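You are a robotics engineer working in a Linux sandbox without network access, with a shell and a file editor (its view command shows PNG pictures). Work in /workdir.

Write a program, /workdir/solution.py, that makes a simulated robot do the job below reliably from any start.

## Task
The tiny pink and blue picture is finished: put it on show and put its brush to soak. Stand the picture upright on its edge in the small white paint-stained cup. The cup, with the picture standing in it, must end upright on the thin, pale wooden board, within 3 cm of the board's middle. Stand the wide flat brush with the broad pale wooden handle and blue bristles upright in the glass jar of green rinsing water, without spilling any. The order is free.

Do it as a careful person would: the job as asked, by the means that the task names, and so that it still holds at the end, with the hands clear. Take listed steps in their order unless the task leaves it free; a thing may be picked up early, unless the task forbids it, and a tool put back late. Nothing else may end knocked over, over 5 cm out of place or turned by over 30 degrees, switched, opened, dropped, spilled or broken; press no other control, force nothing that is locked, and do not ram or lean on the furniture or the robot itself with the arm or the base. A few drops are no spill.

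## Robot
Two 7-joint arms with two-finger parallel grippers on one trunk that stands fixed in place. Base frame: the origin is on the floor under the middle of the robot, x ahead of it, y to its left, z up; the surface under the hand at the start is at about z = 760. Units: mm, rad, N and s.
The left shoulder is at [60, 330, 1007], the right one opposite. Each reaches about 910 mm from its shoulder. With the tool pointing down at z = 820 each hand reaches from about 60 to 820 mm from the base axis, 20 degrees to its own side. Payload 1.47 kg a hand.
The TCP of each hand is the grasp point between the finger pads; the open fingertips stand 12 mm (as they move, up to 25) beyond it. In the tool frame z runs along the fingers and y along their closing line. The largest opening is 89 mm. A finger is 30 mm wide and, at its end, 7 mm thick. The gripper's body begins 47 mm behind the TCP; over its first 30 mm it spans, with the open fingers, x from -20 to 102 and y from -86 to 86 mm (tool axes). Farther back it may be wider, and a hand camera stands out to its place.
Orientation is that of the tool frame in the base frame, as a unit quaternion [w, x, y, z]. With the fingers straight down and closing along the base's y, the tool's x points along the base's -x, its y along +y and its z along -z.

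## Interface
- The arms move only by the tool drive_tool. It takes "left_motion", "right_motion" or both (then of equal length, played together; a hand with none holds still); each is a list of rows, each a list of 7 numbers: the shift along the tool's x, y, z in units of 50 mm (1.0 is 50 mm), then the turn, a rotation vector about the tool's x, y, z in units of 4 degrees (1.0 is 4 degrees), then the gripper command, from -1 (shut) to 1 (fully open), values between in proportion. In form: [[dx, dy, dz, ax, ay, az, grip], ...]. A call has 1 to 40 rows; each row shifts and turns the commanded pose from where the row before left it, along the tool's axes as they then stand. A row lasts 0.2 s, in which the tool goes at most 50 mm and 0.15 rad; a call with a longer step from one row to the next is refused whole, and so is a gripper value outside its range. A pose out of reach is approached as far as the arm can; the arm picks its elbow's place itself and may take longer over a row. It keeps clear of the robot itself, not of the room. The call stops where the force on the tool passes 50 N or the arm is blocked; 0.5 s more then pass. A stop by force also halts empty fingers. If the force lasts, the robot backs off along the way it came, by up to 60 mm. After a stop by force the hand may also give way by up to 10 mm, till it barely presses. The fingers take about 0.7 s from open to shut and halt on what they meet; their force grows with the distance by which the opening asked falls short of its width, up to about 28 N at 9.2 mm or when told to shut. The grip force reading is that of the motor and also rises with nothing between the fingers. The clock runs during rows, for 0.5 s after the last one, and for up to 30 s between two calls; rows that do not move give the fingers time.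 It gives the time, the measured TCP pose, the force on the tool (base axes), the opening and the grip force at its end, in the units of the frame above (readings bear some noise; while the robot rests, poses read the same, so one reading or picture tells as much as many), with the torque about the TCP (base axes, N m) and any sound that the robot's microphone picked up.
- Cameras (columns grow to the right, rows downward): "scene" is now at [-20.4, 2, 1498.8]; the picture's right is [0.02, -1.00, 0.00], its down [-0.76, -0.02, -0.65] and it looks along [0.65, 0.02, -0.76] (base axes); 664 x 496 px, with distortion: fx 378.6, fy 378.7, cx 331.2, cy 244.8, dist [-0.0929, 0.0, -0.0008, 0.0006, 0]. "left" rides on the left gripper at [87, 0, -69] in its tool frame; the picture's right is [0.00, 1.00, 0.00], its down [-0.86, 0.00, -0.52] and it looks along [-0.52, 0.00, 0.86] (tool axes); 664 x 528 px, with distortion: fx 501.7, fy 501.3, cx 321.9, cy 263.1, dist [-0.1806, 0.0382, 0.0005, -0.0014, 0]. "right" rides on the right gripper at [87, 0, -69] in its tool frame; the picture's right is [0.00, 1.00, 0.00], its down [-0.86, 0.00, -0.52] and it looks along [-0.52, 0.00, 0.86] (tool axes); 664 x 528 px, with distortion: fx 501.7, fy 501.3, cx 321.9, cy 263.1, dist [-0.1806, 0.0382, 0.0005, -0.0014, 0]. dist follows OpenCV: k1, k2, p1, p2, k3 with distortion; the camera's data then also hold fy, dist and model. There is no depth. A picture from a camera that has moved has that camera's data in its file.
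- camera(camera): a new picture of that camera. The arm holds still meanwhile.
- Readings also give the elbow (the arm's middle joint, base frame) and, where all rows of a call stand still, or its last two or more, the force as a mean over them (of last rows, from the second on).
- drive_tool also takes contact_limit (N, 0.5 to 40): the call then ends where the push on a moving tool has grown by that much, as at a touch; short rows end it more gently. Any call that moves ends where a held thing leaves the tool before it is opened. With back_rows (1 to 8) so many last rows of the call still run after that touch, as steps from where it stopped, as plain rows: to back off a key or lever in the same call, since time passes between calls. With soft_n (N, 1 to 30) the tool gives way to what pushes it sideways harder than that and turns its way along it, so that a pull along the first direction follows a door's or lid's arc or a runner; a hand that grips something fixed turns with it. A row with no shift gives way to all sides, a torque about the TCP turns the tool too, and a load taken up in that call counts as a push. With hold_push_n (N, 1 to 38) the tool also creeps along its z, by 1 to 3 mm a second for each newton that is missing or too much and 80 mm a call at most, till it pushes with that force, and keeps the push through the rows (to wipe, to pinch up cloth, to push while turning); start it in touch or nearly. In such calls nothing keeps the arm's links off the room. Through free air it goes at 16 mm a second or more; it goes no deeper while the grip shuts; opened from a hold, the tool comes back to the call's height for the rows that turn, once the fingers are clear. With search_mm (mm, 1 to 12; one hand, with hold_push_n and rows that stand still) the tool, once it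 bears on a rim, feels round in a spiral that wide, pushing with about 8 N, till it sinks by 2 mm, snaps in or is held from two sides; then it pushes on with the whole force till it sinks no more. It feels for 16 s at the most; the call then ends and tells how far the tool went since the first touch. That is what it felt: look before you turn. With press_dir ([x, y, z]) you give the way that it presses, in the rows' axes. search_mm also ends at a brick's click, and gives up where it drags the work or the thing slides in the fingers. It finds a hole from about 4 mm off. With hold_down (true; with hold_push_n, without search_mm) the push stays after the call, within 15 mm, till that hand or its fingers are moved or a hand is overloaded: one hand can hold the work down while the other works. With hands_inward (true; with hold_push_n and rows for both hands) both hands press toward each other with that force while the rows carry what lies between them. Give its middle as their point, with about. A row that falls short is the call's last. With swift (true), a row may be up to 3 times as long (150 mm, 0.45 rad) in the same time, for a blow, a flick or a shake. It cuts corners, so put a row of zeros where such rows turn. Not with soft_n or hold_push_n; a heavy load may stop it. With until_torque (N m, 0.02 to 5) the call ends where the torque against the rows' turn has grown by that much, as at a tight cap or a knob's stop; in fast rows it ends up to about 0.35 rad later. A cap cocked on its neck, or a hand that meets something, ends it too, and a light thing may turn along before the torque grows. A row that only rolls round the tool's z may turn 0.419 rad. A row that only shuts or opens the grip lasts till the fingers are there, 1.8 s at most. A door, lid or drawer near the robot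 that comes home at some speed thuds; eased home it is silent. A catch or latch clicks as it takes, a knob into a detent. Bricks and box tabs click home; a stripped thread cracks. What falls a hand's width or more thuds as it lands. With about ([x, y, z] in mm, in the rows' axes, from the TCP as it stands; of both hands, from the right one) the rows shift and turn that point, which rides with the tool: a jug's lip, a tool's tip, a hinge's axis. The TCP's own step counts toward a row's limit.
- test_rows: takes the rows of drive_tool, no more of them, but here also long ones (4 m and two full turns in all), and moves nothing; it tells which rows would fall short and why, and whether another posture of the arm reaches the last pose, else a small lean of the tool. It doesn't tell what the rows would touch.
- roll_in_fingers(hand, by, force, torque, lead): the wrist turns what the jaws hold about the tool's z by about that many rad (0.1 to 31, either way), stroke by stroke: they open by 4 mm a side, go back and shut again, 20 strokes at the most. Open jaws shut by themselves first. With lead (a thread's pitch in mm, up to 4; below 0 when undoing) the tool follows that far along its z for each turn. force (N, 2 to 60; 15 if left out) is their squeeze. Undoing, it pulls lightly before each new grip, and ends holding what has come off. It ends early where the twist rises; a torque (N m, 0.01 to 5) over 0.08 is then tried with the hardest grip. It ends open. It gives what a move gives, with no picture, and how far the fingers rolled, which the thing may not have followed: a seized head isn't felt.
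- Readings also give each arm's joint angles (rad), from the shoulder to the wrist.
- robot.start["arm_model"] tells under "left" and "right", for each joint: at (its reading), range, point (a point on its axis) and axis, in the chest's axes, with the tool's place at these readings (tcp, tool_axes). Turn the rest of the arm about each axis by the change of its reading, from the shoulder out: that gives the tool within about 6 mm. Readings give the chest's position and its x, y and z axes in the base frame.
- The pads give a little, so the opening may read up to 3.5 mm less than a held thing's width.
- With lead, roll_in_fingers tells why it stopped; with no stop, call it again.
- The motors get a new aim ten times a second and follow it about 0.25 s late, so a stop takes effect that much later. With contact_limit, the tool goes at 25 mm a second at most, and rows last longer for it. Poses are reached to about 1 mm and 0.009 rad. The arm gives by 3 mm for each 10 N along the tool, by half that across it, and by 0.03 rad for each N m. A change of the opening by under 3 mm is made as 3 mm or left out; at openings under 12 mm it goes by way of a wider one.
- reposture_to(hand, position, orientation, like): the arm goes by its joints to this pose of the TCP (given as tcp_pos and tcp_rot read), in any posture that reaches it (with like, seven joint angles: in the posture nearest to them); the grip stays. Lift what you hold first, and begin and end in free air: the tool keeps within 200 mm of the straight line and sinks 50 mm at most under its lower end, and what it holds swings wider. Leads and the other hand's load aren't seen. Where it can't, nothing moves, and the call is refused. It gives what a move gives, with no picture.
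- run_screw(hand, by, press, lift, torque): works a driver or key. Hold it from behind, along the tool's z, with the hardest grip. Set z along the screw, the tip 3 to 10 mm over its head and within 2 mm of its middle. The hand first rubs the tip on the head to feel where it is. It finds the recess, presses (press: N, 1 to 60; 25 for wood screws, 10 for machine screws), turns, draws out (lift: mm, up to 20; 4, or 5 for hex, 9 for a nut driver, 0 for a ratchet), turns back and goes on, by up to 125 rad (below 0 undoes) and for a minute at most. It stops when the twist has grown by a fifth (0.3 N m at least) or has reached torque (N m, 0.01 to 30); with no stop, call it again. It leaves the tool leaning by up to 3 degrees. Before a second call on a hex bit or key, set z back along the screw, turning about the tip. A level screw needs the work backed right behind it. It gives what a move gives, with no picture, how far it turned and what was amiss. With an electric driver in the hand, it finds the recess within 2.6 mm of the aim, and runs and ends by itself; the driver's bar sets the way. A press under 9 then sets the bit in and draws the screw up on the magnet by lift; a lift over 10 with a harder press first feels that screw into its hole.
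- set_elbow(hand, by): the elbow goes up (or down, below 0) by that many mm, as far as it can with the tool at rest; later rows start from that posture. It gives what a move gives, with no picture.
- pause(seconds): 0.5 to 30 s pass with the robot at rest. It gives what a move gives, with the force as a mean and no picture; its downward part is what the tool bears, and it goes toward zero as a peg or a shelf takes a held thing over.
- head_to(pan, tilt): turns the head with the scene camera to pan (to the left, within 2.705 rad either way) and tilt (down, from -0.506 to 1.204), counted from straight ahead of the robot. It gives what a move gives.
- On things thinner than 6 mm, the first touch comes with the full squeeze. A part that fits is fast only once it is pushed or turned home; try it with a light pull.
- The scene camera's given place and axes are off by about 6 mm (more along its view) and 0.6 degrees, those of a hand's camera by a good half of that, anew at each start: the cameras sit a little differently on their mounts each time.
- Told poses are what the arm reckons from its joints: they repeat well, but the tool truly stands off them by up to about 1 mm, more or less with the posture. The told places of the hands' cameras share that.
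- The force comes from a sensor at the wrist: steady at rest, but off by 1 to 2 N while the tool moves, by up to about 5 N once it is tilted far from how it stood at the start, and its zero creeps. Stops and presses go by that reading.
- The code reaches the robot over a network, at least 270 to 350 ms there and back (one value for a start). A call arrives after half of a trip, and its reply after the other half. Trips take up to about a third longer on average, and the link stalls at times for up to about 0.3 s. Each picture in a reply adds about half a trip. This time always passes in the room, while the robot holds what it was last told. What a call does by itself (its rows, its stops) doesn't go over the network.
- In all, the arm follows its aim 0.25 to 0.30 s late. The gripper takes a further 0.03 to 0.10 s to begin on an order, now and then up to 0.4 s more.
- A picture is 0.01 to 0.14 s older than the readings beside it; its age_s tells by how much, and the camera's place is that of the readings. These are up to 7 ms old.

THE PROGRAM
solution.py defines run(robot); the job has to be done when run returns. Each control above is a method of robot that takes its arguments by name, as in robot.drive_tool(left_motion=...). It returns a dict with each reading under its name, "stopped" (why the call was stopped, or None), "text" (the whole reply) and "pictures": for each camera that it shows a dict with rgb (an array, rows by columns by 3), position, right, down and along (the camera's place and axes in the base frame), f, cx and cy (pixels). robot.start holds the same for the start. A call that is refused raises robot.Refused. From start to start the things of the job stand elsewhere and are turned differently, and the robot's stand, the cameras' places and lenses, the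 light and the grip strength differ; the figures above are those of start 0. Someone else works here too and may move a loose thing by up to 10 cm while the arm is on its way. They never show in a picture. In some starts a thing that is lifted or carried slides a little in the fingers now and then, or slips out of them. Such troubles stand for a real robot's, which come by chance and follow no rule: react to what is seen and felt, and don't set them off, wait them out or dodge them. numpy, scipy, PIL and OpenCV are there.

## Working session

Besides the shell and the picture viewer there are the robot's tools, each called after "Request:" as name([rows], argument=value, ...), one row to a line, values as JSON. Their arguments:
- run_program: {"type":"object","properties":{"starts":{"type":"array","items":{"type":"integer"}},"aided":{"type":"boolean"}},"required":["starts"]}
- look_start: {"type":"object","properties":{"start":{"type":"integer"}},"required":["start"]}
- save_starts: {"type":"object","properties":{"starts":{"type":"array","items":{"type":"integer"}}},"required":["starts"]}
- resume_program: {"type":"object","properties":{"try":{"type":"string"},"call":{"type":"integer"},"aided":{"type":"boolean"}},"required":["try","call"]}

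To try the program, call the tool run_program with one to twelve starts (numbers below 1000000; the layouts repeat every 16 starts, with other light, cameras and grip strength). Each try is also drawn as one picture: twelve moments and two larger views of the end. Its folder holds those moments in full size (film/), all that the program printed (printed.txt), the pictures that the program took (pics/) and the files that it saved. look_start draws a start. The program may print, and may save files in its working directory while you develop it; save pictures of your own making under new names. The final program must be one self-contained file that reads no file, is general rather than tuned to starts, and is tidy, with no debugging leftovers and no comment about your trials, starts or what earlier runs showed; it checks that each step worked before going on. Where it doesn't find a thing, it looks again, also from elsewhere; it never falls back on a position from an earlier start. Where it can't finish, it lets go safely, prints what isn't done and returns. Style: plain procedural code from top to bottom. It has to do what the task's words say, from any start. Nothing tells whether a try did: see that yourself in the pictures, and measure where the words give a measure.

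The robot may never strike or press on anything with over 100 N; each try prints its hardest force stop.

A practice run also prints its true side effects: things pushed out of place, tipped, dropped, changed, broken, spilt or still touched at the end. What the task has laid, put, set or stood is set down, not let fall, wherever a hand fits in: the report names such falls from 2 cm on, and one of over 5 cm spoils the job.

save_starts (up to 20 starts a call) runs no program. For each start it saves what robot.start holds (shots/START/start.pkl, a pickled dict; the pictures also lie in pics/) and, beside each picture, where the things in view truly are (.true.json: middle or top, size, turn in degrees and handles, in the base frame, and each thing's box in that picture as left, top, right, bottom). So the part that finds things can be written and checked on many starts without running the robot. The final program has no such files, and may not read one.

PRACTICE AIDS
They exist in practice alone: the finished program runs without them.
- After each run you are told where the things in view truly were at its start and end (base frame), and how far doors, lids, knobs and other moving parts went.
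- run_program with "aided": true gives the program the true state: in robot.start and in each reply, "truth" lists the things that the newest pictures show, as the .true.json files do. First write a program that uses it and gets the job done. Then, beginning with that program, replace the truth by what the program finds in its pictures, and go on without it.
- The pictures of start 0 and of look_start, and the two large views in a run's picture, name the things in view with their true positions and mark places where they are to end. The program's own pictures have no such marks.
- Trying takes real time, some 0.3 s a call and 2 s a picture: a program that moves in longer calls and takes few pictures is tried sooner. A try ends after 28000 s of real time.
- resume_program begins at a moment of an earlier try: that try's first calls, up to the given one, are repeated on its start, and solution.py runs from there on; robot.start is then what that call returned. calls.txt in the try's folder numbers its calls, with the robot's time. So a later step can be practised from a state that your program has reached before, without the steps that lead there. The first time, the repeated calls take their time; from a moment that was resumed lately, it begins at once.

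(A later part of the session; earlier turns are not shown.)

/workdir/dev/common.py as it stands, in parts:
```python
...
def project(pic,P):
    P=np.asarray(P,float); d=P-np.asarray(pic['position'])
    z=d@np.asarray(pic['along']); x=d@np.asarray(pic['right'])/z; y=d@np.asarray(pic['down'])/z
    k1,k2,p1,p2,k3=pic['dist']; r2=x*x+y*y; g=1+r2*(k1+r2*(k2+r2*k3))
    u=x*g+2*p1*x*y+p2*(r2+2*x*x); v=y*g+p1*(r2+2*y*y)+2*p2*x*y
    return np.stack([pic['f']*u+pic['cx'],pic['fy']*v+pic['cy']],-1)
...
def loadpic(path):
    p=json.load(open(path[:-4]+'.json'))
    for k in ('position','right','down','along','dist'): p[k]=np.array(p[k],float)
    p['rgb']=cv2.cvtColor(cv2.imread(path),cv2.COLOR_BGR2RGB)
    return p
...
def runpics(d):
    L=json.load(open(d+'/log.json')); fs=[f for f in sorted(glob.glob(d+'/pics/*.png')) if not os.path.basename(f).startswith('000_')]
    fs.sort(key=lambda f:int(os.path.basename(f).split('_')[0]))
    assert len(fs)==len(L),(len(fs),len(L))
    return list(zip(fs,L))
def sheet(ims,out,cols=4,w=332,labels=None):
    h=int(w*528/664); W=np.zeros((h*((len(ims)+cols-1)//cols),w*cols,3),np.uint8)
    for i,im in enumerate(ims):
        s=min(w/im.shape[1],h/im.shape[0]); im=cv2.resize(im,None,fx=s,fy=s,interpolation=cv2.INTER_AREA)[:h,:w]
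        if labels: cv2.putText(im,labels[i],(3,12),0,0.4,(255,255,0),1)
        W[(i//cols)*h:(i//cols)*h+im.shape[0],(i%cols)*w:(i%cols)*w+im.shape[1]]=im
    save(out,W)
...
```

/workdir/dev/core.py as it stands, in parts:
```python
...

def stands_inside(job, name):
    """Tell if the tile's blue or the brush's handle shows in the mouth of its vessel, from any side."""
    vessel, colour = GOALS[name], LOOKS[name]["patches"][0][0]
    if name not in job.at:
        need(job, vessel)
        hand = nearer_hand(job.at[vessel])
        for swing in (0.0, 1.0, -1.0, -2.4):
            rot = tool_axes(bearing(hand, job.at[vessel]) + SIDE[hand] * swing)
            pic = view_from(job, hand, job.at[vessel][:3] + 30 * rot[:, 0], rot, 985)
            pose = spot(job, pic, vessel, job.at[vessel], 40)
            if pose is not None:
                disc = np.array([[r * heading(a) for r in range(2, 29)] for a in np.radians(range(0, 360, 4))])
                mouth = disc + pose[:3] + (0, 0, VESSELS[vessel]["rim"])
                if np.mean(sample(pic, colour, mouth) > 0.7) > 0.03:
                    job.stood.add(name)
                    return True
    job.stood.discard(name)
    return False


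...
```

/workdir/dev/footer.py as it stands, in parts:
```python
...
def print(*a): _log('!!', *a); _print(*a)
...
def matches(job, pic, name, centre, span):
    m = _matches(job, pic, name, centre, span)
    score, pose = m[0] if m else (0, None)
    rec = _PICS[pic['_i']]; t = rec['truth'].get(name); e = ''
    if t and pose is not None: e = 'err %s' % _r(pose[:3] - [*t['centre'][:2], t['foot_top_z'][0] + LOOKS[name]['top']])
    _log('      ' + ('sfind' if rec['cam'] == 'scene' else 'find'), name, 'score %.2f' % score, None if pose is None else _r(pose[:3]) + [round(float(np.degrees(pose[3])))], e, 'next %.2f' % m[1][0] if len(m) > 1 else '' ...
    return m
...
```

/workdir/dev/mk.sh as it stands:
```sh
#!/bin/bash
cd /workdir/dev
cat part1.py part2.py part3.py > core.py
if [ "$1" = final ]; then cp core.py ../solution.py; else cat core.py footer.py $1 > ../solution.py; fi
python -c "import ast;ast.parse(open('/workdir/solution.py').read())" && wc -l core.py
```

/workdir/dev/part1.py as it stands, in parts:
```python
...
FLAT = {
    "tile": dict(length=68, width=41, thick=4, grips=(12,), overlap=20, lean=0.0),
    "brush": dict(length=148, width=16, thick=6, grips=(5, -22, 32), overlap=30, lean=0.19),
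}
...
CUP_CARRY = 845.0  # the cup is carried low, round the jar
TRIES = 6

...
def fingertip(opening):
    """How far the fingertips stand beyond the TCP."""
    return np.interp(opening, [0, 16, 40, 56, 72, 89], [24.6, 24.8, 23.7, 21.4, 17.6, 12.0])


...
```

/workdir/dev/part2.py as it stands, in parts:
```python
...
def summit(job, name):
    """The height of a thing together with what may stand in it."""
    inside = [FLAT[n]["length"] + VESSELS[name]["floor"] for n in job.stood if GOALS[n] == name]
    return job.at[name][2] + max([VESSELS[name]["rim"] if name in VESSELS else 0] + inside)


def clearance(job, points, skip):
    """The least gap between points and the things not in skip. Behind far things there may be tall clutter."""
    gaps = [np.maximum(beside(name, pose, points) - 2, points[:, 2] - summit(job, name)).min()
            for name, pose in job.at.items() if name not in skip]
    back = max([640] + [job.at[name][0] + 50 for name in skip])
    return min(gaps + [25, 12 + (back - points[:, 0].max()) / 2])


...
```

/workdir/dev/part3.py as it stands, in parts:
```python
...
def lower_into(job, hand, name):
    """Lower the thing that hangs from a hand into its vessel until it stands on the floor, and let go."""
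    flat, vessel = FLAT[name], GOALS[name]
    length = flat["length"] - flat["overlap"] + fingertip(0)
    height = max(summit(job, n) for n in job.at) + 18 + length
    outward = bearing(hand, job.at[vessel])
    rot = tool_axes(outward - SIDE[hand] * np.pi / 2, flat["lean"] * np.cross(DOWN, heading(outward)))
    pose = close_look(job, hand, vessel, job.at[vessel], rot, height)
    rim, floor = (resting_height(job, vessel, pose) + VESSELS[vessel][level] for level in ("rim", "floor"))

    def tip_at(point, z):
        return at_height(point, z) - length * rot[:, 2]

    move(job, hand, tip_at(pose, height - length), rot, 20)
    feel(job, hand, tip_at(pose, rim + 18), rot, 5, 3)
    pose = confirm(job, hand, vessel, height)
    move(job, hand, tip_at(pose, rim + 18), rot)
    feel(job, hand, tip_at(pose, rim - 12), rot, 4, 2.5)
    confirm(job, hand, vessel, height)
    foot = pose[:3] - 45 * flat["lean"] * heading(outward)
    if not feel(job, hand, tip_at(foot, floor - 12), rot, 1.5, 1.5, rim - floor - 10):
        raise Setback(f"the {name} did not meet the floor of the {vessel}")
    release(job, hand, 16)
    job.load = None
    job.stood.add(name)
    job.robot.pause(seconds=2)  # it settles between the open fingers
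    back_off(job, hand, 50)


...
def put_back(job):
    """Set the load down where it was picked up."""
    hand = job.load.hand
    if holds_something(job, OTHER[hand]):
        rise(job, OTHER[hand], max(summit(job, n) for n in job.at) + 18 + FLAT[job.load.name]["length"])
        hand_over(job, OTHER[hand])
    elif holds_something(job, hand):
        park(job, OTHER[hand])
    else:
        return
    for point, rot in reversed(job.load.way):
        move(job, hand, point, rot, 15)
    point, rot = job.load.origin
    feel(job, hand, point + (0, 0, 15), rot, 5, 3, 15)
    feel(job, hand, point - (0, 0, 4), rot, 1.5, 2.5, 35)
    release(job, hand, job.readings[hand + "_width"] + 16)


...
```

```bash
cd /workdir/runs && grep -n -B7 -A2 '!! Setback' 022_start103/log.txt | grep -v sfind | cut -c1-175 | head -110
```

```text
69-42 109.8 move_cup/confirm/close_look R [620.6, -33.7, 954.0] w 80.0 0.0 F [0.2, -0.2, -0.1] q7 -2.224 E [223.0, -189.0, 1212.0]  
70-43   PIC 15 right move_cup/confirm/close_look
71-      find cup score 0.73 [640.2, -46.4, 820.2, 0] err [1.2, -1.4, 0.2] next 0.73
72-44 111.7 move_cup/confirm/move R [640.2, -45.9, 955.7] w 80.0 0.0 F [0.4, 0.0, 0.0] q7 -2.262 E [239.0, -192.0, 1201.0]  
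73-45 117.3 move_cup/confirm/feel R [640.4, -46.7, 842.7] w 80.0 0.0 F [0.0, -0.3, 0.4] q7 -2.293 E [247.0, -176.0, 1181.0]  
74-46 118.9 move_cup/feel R [640.6, -45.9, 835.6] w 80.0 0.2 F [0.5, -0.1, 0.2] q7 -2.292 E [248.0, -176.0, 1178.0] TOUCH 
75-47 120.3 move_cup/feel R [641.5, -46.0, 835.5] w 80.0 0.0 F [0.1, -0.2, 0.7] q7 -2.29 E [249.0, -176.0, 1178.0] TOUCH 
76:!! Setback: the right hand was stopped early at [642. -46. 836.]
77-48 122.3 survey/park/rise R [639.4, -47.1, 954.3] w 80.0 0.1 F [0.0, 0.1, -0.3] q7 -2.25 E [239.0, -197.0, 1204.0]  
78-49 127.8 survey/park R [300.1, -521.3, 1017.7] w 80.0 0.1 F [0.3, 0.0, 0.2] q7 0.436 E [-107.0, -392.0, 1245.0]  
--
89-      find board score 1.00 [337.8, 193.7, 769.0, 167] err [1.8, -0.3, -0.0] next 1.00
90-53 139.5 move_cup/close_look R [617.9, -31.5, 954.4] w 80.0 0.1 F [0.4, -0.1, -0.2] q7 -2.241 E [221.0, -186.0, 1212.0]  
91-54   PIC 18 right move_cup/close_look
92-      find cup score 0.77 [601.6, -81.7, 820.2, 0] err [1.6, -0.7, 0.2] next 0.19
93-55 141.3 move_cup/close_look R [631.6, -36.2, 954.8] w 80.0 0.0 F [0.0, -0.5, -0.6] q7 -2.25 E [232.0, -187.0, 1203.0]  
94-56   PIC 19 right move_cup/close_look
95-      find cup score 0.75 [601.5, -81.7, 820.2, 0] err [1.5, -0.7, 0.2] next 0.75
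96:!! Setback: the cup has been moved
97-57 148.3 survey/park R [301.2, -520.2, 1017.5] w 80.0 0.0 F [0.4, 0.0, -0.3] q7 0.457 E [-108.0, -401.0, 1243.0]  
98-58   PIC 20 scene survey
--
170-98 240.9 pick_flat/feel R [348.3, 40.7, 795.6] w 56.8 0.1 F [-0.2, 0.2, -0.1] q7 -2.667 E [98.0, -195.0, 1269.0]  
171-99 244.2 pick_flat/feel R [348.2, 41.3, 781.8] w 56.8 0.2 F [0.0, 0.0, 0.4] q7 -2.681 E [101.0, -186.0, 1264.0] TOUCH 
172-100 245.3 pick_flat/move R [348.1, 41.0, 784.1] w 56.8 0.1 F [0.1, 0.1, -0.3] q7 -2.677 E [100.0, -188.0, 1265.0]  
173-101 247.1 pick_flat/grip/set_fingers R [347.9, 41.0, 784.2] w 40.9 27.4 F [0.3, 0.1, -0.4] q7 -2.676 E [100.0, -188.0, 1265.0]  
174-      plan_handover (array([347.99872856,  41.1750958 , 764.2439408 ]),) [500. 120. 945.]
175-102 250.4 pick_flat/move R [347.6, 41.3, 954.7] w 40.9 27.8 F [-0.1, -0.3, -0.1] q7 -2.443 E [93.0, -284.0, 1299.0]  
176-103 251.8 hand_over/move R [361.5, 46.4, 953.3] w 0.0 17.2 F [0.1, -0.4, -0.3] q7 -2.063 E [94.0, -283.0, 1299.0] stopped in row 4 (right hand): the held thing left the to
177:!! Setback: the tile has slipped in the right hand
178-104 257.9 survey/park R [301.1, -520.5, 1020.4] w 0.0 22.8 F [0.0, 0.1, 0.0] q7 0.389 E [-100.0, -374.0, 1254.0]  
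179-105   PIC 33 scene survey
--
227-      find cup score 0.27 [336.1, 193.3, 828.8, 0] err [0.1, 0.3, -0.2] next 0.27
228-136 330.4 lower_into/move L [336.1, 193.4, 955.9] w 4.1 25.9 F [0.0, 0.1, 0.1] q7 -1.258 E [16.0, 468.0, 1267.0]  
229-137 332.9 lower_into/feel L [336.2, 192.9, 919.1] w 4.1 25.5 F [0.2, 0.3, 0.2] q7 -1.255 E [24.0, 462.0, 1272.0]  
230-138   PIC 40 left lower_into/confirm
231-      truth tile [337.0, 195.0, 878.0] tilt 90 yaw 64.0
232-      find cup score 0.30 [335.9, 193.1, 828.7, 0] err [-0.1, 0.1, -0.3] next 0.30
233-      forced move
234:!! Setback: forced
235-139 334.7 let_go/put_back/rise L [335.5, 193.2, 951.7] w 4.1 25.7 F [0.3, 0.2, 0.1] q7 -1.257 E [17.0, 470.0, 1266.0]  
236-140 339.9 let_go/put_back/hand_over/move L [500.7, 151.3, 965.0] w 4.1 26.2 F [0.0, 0.2, 0.1] q7 -0.421 E [110.0, 332.0, 1300.0]  
--
269-163 412.3 pick_flat/feel R [351.4, 43.3, 795.8] w 56.8 0.0 F [0.5, -0.1, -0.6] q7 -2.34 E [146.0, -230.0, 1274.0]  
270-164 415.6 pick_flat/feel R [351.4, 43.7, 781.6] w 56.8 0.4 F [0.0, 0.2, -0.2] q7 -2.334 E [153.0, -223.0, 1269.0] TOUCH 
271-165 416.6 pick_flat/move R [351.3, 42.3, 784.6] w 56.8 0.0 F [0.5, 0.1, -0.9] q7 -2.346 E [152.0, -225.0, 1270.0]  
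272-166 418.7 pick_flat/grip/set_fingers R [351.8, 42.7, 784.7] w 41.2 27.8 F [0.1, -0.1, 1.9] q7 -2.34 E [152.0, -224.0, 1269.0]  
273-      plan_handover (array([351.39834133,  43.0194909 , 764.56158559]),) [500. 120. 945.]
274-167 422.0 pick_flat/move R [351.7, 42.9, 954.4] w 41.2 27.6 F [0.3, -0.2, -0.5] q7 -2.381 E [98.0, -283.0, 1299.0]  
275-168 424.0 hand_over/move R [372.3, 50.0, 953.0] w 0.0 21.4 F [0.5, -0.1, -0.7] q7 -1.817 E [101.0, -284.0, 1298.0] stopped in row 6 (right hand): the held thing left the t
276:!! Setback: the tile has slipped in the right hand
277-169 429.9 survey/park R [299.5, -520.3, 1019.9] w 0.0 21.3 F [0.4, 0.3, -0.4] q7 0.133 E [-62.0, -293.0, 1276.0]  
278-170   PIC 45 scene survey
--
297-179 451.4 pick_flat/feel R [362.3, 54.7, 795.9] w 57.1 0.0 F [0.2, -0.1, -0.4] q7 -2.571 E [146.0, -215.0, 1268.0]  
298-180 454.7 pick_flat/feel R [362.6, 55.2, 781.3] w 57.1 0.2 F [0.3, 0.0, 0.4] q7 -2.578 E [153.0, -209.0, 1263.0] TOUCH 
299-181 455.8 pick_flat/move R [361.3, 53.9, 783.6] w 57.1 0.0 F [0.1, 0.1, -0.1] q7 -2.58 E [151.0, -211.0, 1264.0]  
300-182 457.8 pick_flat/grip/set_fingers R [361.5, 54.1, 783.9] w 40.9 27.7 F [0.2, 0.0, -0.2] q7 -2.569 E [151.0, -211.0, 1264.0]  
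301-      plan_handover (array([361.84381727,  54.31718871, 764.58324608]),) [500. 120. 945.]
302-183 461.1 pick_flat/move R [360.8, 53.6, 956.1] w 40.9 28.2 F [0.3, 0.5, -0.2] q7 -2.56 E [105.0, -273.0, 1296.0]  
303-184 469.9 hand_over/move R [493.2, 96.4, 945.9] w 0.0 21.0 F [0.4, 0.4, -0.3] q7 1.194 E [152.0, -245.0, 1277.0] stopped in row 40 (right hand): the held thing left the to
304:!! Setback: the tile has slipped in the right hand
305-185 470.9 survey/park/rise R [492.9, 96.3, 955.1] w 0.0 21.1 F [0.3, 0.3, -0.9] q7 1.216 E [150.0, -248.0, 1279.0]  
306-186 476.0 survey/park R [299.4, -518.8, 1019.1] w 0.0 21.6 F [0.4, 0.3, -0.2] q7 0.482 E [-111.0, -404.0, 1239.0]  
--
433-      find jar score 0.44 [637.9, 67.0, 816.0, 0] err [-1.1, 1.0, -0.0] next 0.41
434-268 653.1 lower_into/move L [614.2, 78.5, 1023.4] w 5.5 26.3 F [0.2, 0.0, -0.2] q7 -1.667 E [173.0, 248.0, 1270.0]  
435-269 654.1 lower_into/feel L [613.7, 78.3, 1023.0] w 5.5 26.5 F [0.1, 0.2, -0.3] q7 -1.665 E [173.0, 248.0, 1270.0]  
436-270   PIC 67 left lower_into/confirm
437-      truth brush [626.0, 73.0, 956.0] tilt 101 yaw -26.0
438-      find jar score 0.54 [637.9, 67.1, 815.9, 0] err [-1.1, 1.1, -0.1] next 0.54
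439-      forced move
440:!! Setback: forced
441-271 655.8 let_go/put_back/rise L [613.0, 78.6, 1030.7] w 5.5 26.8 F [0.0, 0.4, -0.2] q7 -1.663 E [173.0, 249.0, 1270.0]  
442-272 660.8 let_go/put_back/hand_over/move L [500.0, 7.2, 981.8] w 5.5 27.0 F [0.3, 1.0, -0.4] q7 -0.225 E [124.0, 295.0, 1296.0]  
```

```bash
cd /workdir/runs && grep -h "truth" */log.txt | awk '{for(i=1;i<=NF;i++) if($i=="tilt") print $2,$(i+1)}' | sort | uniq -c | sort -k2,2 -k3,3n | tr '\n' ';'; echo; grep -n "truth tile\|!!" 022_start103/log.txt | cut -c1-100; sed -n '236,256p;442,460p' 022_start103/log.txt | cut -c1-170
```

```text
     31 board 0;     39 brush 0;      1 brush 44;      2 brush 45;      8 brush 79;      2 brush 100;    102 brush 101;     16 brush 102;     12 brush 103;      3 brush 177;      2 brush 180;     97 cup 0;      9 cup 1;      1 cup 2;      1 cup 3;     31 jar 0;     51 tile 0;      1 tile 1;      3 tile 45;      1 tile 73;      1 tile 74;      1 tile 75;      1 tile 89;    138 tile 90;      2 tile 91;      1 tile 108;
4:      truth tile [358.0, 44.0, 762.0] tilt 0 yaw 64.0
76:!! Setback: the right hand was stopped early at [642. -46. 836.]
96:!! Setback: the cup has been moved
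177:!! Setback: the tile has slipped in the right hand
180:      truth tile [368.0, 46.0, 762.0] tilt 0 yaw 59.0
215:      truth tile [326.0, 172.0, 913.0] tilt 90 yaw 64.0
220:      truth tile [336.0, 196.0, 877.0] tilt 90 yaw 64.0
226:      truth tile [326.0, 173.0, 913.0] tilt 90 yaw 64.0
231:      truth tile [337.0, 195.0, 878.0] tilt 90 yaw 64.0
234:!! Setback: forced
251:      truth tile [361.0, 45.0, 762.0] tilt 0 yaw 60.0
276:!! Setback: the tile has slipped in the right hand
279:      truth tile [371.0, 58.0, 762.0] tilt 0 yaw 71.0
304:!! Setback: the tile has slipped in the right hand
308:      truth tile [517.0, 150.0, 762.0] tilt 0 yaw 43.0
342:      truth tile [325.0, 171.0, 914.0] tilt 90 yaw 64.0
347:      truth tile [336.0, 193.0, 879.0] tilt 90 yaw 64.0
353:      truth tile [325.0, 171.0, 909.0] tilt 90 yaw 64.0
360:      truth tile [335.0, 193.0, 834.0] tilt 90 yaw 64.0
366:      truth tile [325.0, 170.0, 901.0] tilt 90 yaw 64.0
376:      truth tile [336.0, 193.0, 808.0] tilt 90 yaw 64.0
440:!! Setback: forced
559:!! Done: the picture stands in the cup on the board, and the brush in the jar.
140 339.9 let_go/put_back/hand_over/move L [500.7, 151.3, 965.0] w 4.1 26.2 F [0.0, 0.2, 0.1] q7 -0.421 E [110.0, 332.0, 1300.0]  
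141 344.8 let_go/put_back/hand_over/move R [501.0, 60.7, 985.6] w 66.7 0.0 F [0.3, 0.1, -0.2] q7 1.449 E [141.0, -275.0, 1288.0]  
142 349.0 let_go/put_back/hand_over/feel R [500.1, 105.1, 942.7] w 66.7 0.0 F [0.2, -0.2, -0.3] q7 1.396 E [163.0, -243.0, 1273.0]  
143 351.1 let_go/put_back/hand_over/grip/set_fingers R [499.3, 105.1, 942.4] w 42.0 28.2 F [-2.2, -0.1, 0.7] q7 1.405 E [163.0, -244.0, 1272.0]  
144 352.3 let_go/put_back/hand_over/release/set_fingers L [500.5, 151.2, 964.7] w 24.1 0.1 F [0.0, 0.6, 0.2] q7 -0.419 E [110.0, 331.0, 1300.0]  
145 354.2 let_go/put_back/hand_over/back_off/move L [500.2, 201.0, 1014.2] w 24.1 0.2 F [0.2, 0.3, 0.1] q7 -0.307 E [90.0, 373.0, 1300.0]  
146 358.0 let_go/put_back/hand_over/park L [300.5, 519.8, 1019.4] w 24.1 0.0 F [0.3, 0.2, 0.0] q7 0.44 E [-105.0, 391.0, 1247.0]  
147 366.9 let_go/put_back/move R [362.2, 45.6, 956.2] w 40.9 25.0 F [0.4, 0.1, -0.2] q7 -2.251 E [102.0, -281.0, 1298.0]  
148 367.9 let_go/put_back/move R [359.2, 44.6, 956.2] w 40.9 24.4 F [0.5, 0.0, -0.6] q7 -2.351 E [102.0, -281.0, 1298.0]  
149 375.2 let_go/put_back/feel R [359.3, 44.7, 799.1] w 40.9 25.2 F [0.4, -0.1, -0.2] q7 -2.337 E [150.0, -229.0, 1272.0]  
150 378.6 let_go/put_back/feel R [359.1, 44.4, 783.8] w 40.9 25.0 F [0.7, -0.3, -0.2] q7 -2.33 E [156.0, -223.0, 1267.0] TOUCH 
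151 380.0 let_go/put_back/release/set_fingers R [359.1, 44.4, 783.8] w 56.8 0.0 F [0.3, -0.2, -0.5] q7 -2.33 E [156.0, -223.0, 1267.0]  
152 382.6 survey/park/rise R [359.4, 44.7, 954.9] w 56.8 0.0 F [0.4, 0.2, -0.1] q7 -2.36 E [102.0, -280.0, 1297.0]  
153 389.3 survey/park R [298.7, -519.4, 1022.5] w 56.8 0.2 F [0.2, 0.0, -0.2] q7 0.115 E [-59.0, -285.0, 1276.0]  
154   PIC 41 scene survey
      truth tile [361.0, 45.0, 762.0] tilt 0 yaw 60.0
      sfind board score 0.47 [336.2, 200.7, 772.4, 167] err [0.2, 6.7, 3.4] next 0.43
      sfind cup score 0.42 [340.5, 202.7, 830.0, 0] err [4.5, 9.7, 1.0] next 0.40
      sfind brush score 1.00 [491.8, -32.2, 768.3, 307] err [2.8, 7.8, 2.3] next 1.00
      sfind tile score 0.92 [364.8, 51.9, 765.6, 7] err [3.8, 6.9, 1.6] 
155 394.3 survey/locate/close_look L [383.3, 36.4, 1020.7] w 24.1 0.0 F [0.1, 0.3, -0.1] q7 0.017 E [73.0, 326.0, 1304.0]  
272 660.8 let_go/put_back/hand_over/move L [500.0, 7.2, 981.8] w 5.5 27.0 F [0.3, 1.0, -0.4] q7 -0.225 E [124.0, 295.0, 1296.0]  
273 665.1 let_go/put_back/hand_over/move R [500.3, -98.9, 982.4] w 42.3 0.0 F [0.1, 0.5, -0.5] q7 1.244 E [107.0, -321.0, 1301.0]  
274 668.4 let_go/put_back/hand_over/feel R [500.0, -56.4, 940.6] w 42.3 0.0 F [0.2, 0.3, -0.5] q7 1.192 E [131.0, -305.0, 1295.0]  
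275 670.6 let_go/put_back/hand_over/grip/set_fingers R [500.2, -55.9, 940.6] w 16.5 27.4 F [0.8, -0.6, -0.7] q7 1.199 E [132.0, -305.0, 1295.0]  
276 671.9 let_go/put_back/hand_over/release/set_fingers L [499.8, 7.6, 982.1] w 26.1 0.0 F [-0.1, 0.4, -0.1] q7 -0.223 E [123.0, 295.0, 1296.0]  
277 673.9 let_go/put_back/hand_over/back_off/move L [500.1, 57.3, 1031.6] w 26.1 0.1 F [0.0, 0.4, 0.0] q7 -0.155 E [100.0, 324.0, 1302.0]  
278 677.4 let_go/put_back/hand_over/park L [299.0, 519.4, 1020.8] w 26.1 0.1 F [0.0, 0.0, 0.0] q7 0.374 E [-99.0, 369.0, 1256.0]  
279 680.5 let_go/put_back/move R [492.7, -44.6, 954.6] w 16.5 28.3 F [0.5, -0.1, -1.1] q7 1.508 E [145.0, -274.0, 1287.0]  
280 687.5 let_go/put_back/feel R [492.2, -44.3, 800.0] w 16.5 27.7 F [0.3, 0.2, -0.8] q7 1.491 E [192.0, -238.0, 1257.0]  
281 691.0 let_go/put_back/feel R [492.1, -44.1, 785.1] w 16.5 27.7 F [0.1, 0.3, -0.7] q7 1.489 E [199.0, -233.0, 1252.0] TOUCH 
282 692.3 let_go/put_back/release/set_fingers R [492.1, -44.1, 785.1] w 31.9 0.1 F [0.5, 0.4, -1.0] q7 1.489 E [199.0, -233.0, 1252.0]  
283 695.0 survey/park/rise R [492.2, -44.2, 955.4] w 31.9 0.1 F [0.4, 0.1, -1.3] q7 1.504 E [144.0, -273.0, 1287.0]  
284 699.4 survey/park R [299.7, -518.6, 1021.4] w 31.9 0.0 F [0.3, -0.3, -0.5] q7 0.457 E [-108.0, -396.0, 1244.0]  
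285   PIC 68 scene survey
      truth brush [489.0, -40.0, 763.0] tilt 0 yaw -53.0
      sfind board score 0.38 [336.9, 200.5, 772.2, 166] err [0.9, 6.5, 3.2] next 0.36
      sfind cup score 0.19 [340.5, 202.3, 830.0, 0] err [4.5, 9.3, 1.0] next 0.18
      sfind brush score 1.00 [491.3, -31.9, 768.5, 307] err [2.3, 8.1, 2.5] 
286 704.7 survey/locate/close_look R [513.6, -19.3, 1020.7] w 31.9 0.0 F [0.2, 0.0, -1.4] q7 -0.044 E [154.0, -249.0, 1277.0]  
```

```bash
cd /workdir/dev && python - <<'EOF'
from common import *
ims=[];labs=[]
for d in sorted(glob.glob('../runs/016*')+glob.glob('../runs/013*')+glob.glob('../runs/012*')):
    for i,(f,l) in enumerate(runpics(d)):
        t=l['truth'].get('tile')
        if l['tag'].startswith('stands_inside') and t and t['tilt']>60 and np.hypot(*np.subtract(t['centre'][:2],l['tcp'][0][:2]))<45:
            pic=loadpic(f); u,v=project(pic,np.array(t['centre'])+(0,0,25)).astype(int)
            ims.append(cv2.resize(pic['rgb'][max(0,v-70):v+70,max(0,u-80):u+80],(320,280))); labs.append(d[-11:]+':%d'%i); break
sheet(ims,'m1.png',cols=6,w=260,labels=labs)
EOF
grep -c . /dev/null; python - <<'EOF'
import json
for t in json.load(open('/workdir/shots/0/pics/000_scene.true.json'))['things']:
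    if 'tile' in t['name']: print(t)
EOF
```

```text
0
{'name': 'acrylic picture tile', 'centre': [385.0, 21.0, 762.0], 'size': [73.0, 79.0, 4.0], 'yaw': -163.0, 'tilt': 0, 'foot_top_z': [760.0, 764.0], 'box': [316, 308, 349, 341]}
```

View /workdir/dev/m1.png

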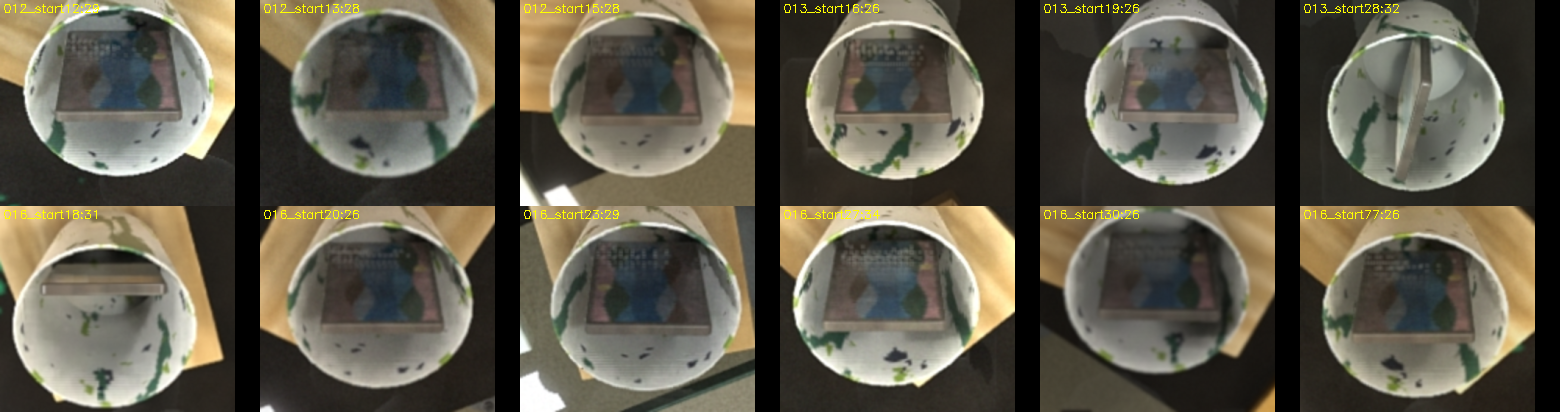

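```bash
cd /workdir/dev && python - <<'EOF'
s=open('part3.py').read()
def rep(a,b):
    global s
    assert s.count(a)==1,(a,s.count(a))
    s=s.replace(a,b)
rep('''    height = max(summit(job, n) for n in job.at) + 18 + length
''','''    height = hanging_height(job, name)
''')
rep('''max(summit(job, n) for n in job.at) + 18 + FLAT[job.load.name]["length"])''','''hanging_height(job, job.load.name))''')
open('part3.py','w').write(s)
s=open('part2.py').read()
rep('''def clearance(job''','''def hanging_height(job, name):
    """The TCP's height at which a hanging thing passes over the work, however far it slides in the fingers."""
    return max(summit(job, other) for other in job.at) + FLAT[name]["length"] + fingertip(0)


def clearance(job''')
open('part2.py','w').write(s)
s=open('part1.py').read()
rep("TRIES = 6","TRIES = 10")
open('part1.py','w').write(s)
EOF
sed -i "s/'next %.2f' % m\[1\]\[0\] if len(m) > 1 else ''/' '.join('next %.2f' % s for s, p in [x for x in m if apart(x[1], pose) > 6][:1])/" footer.py; ./mk.sh
```

```text
854 core.py
```

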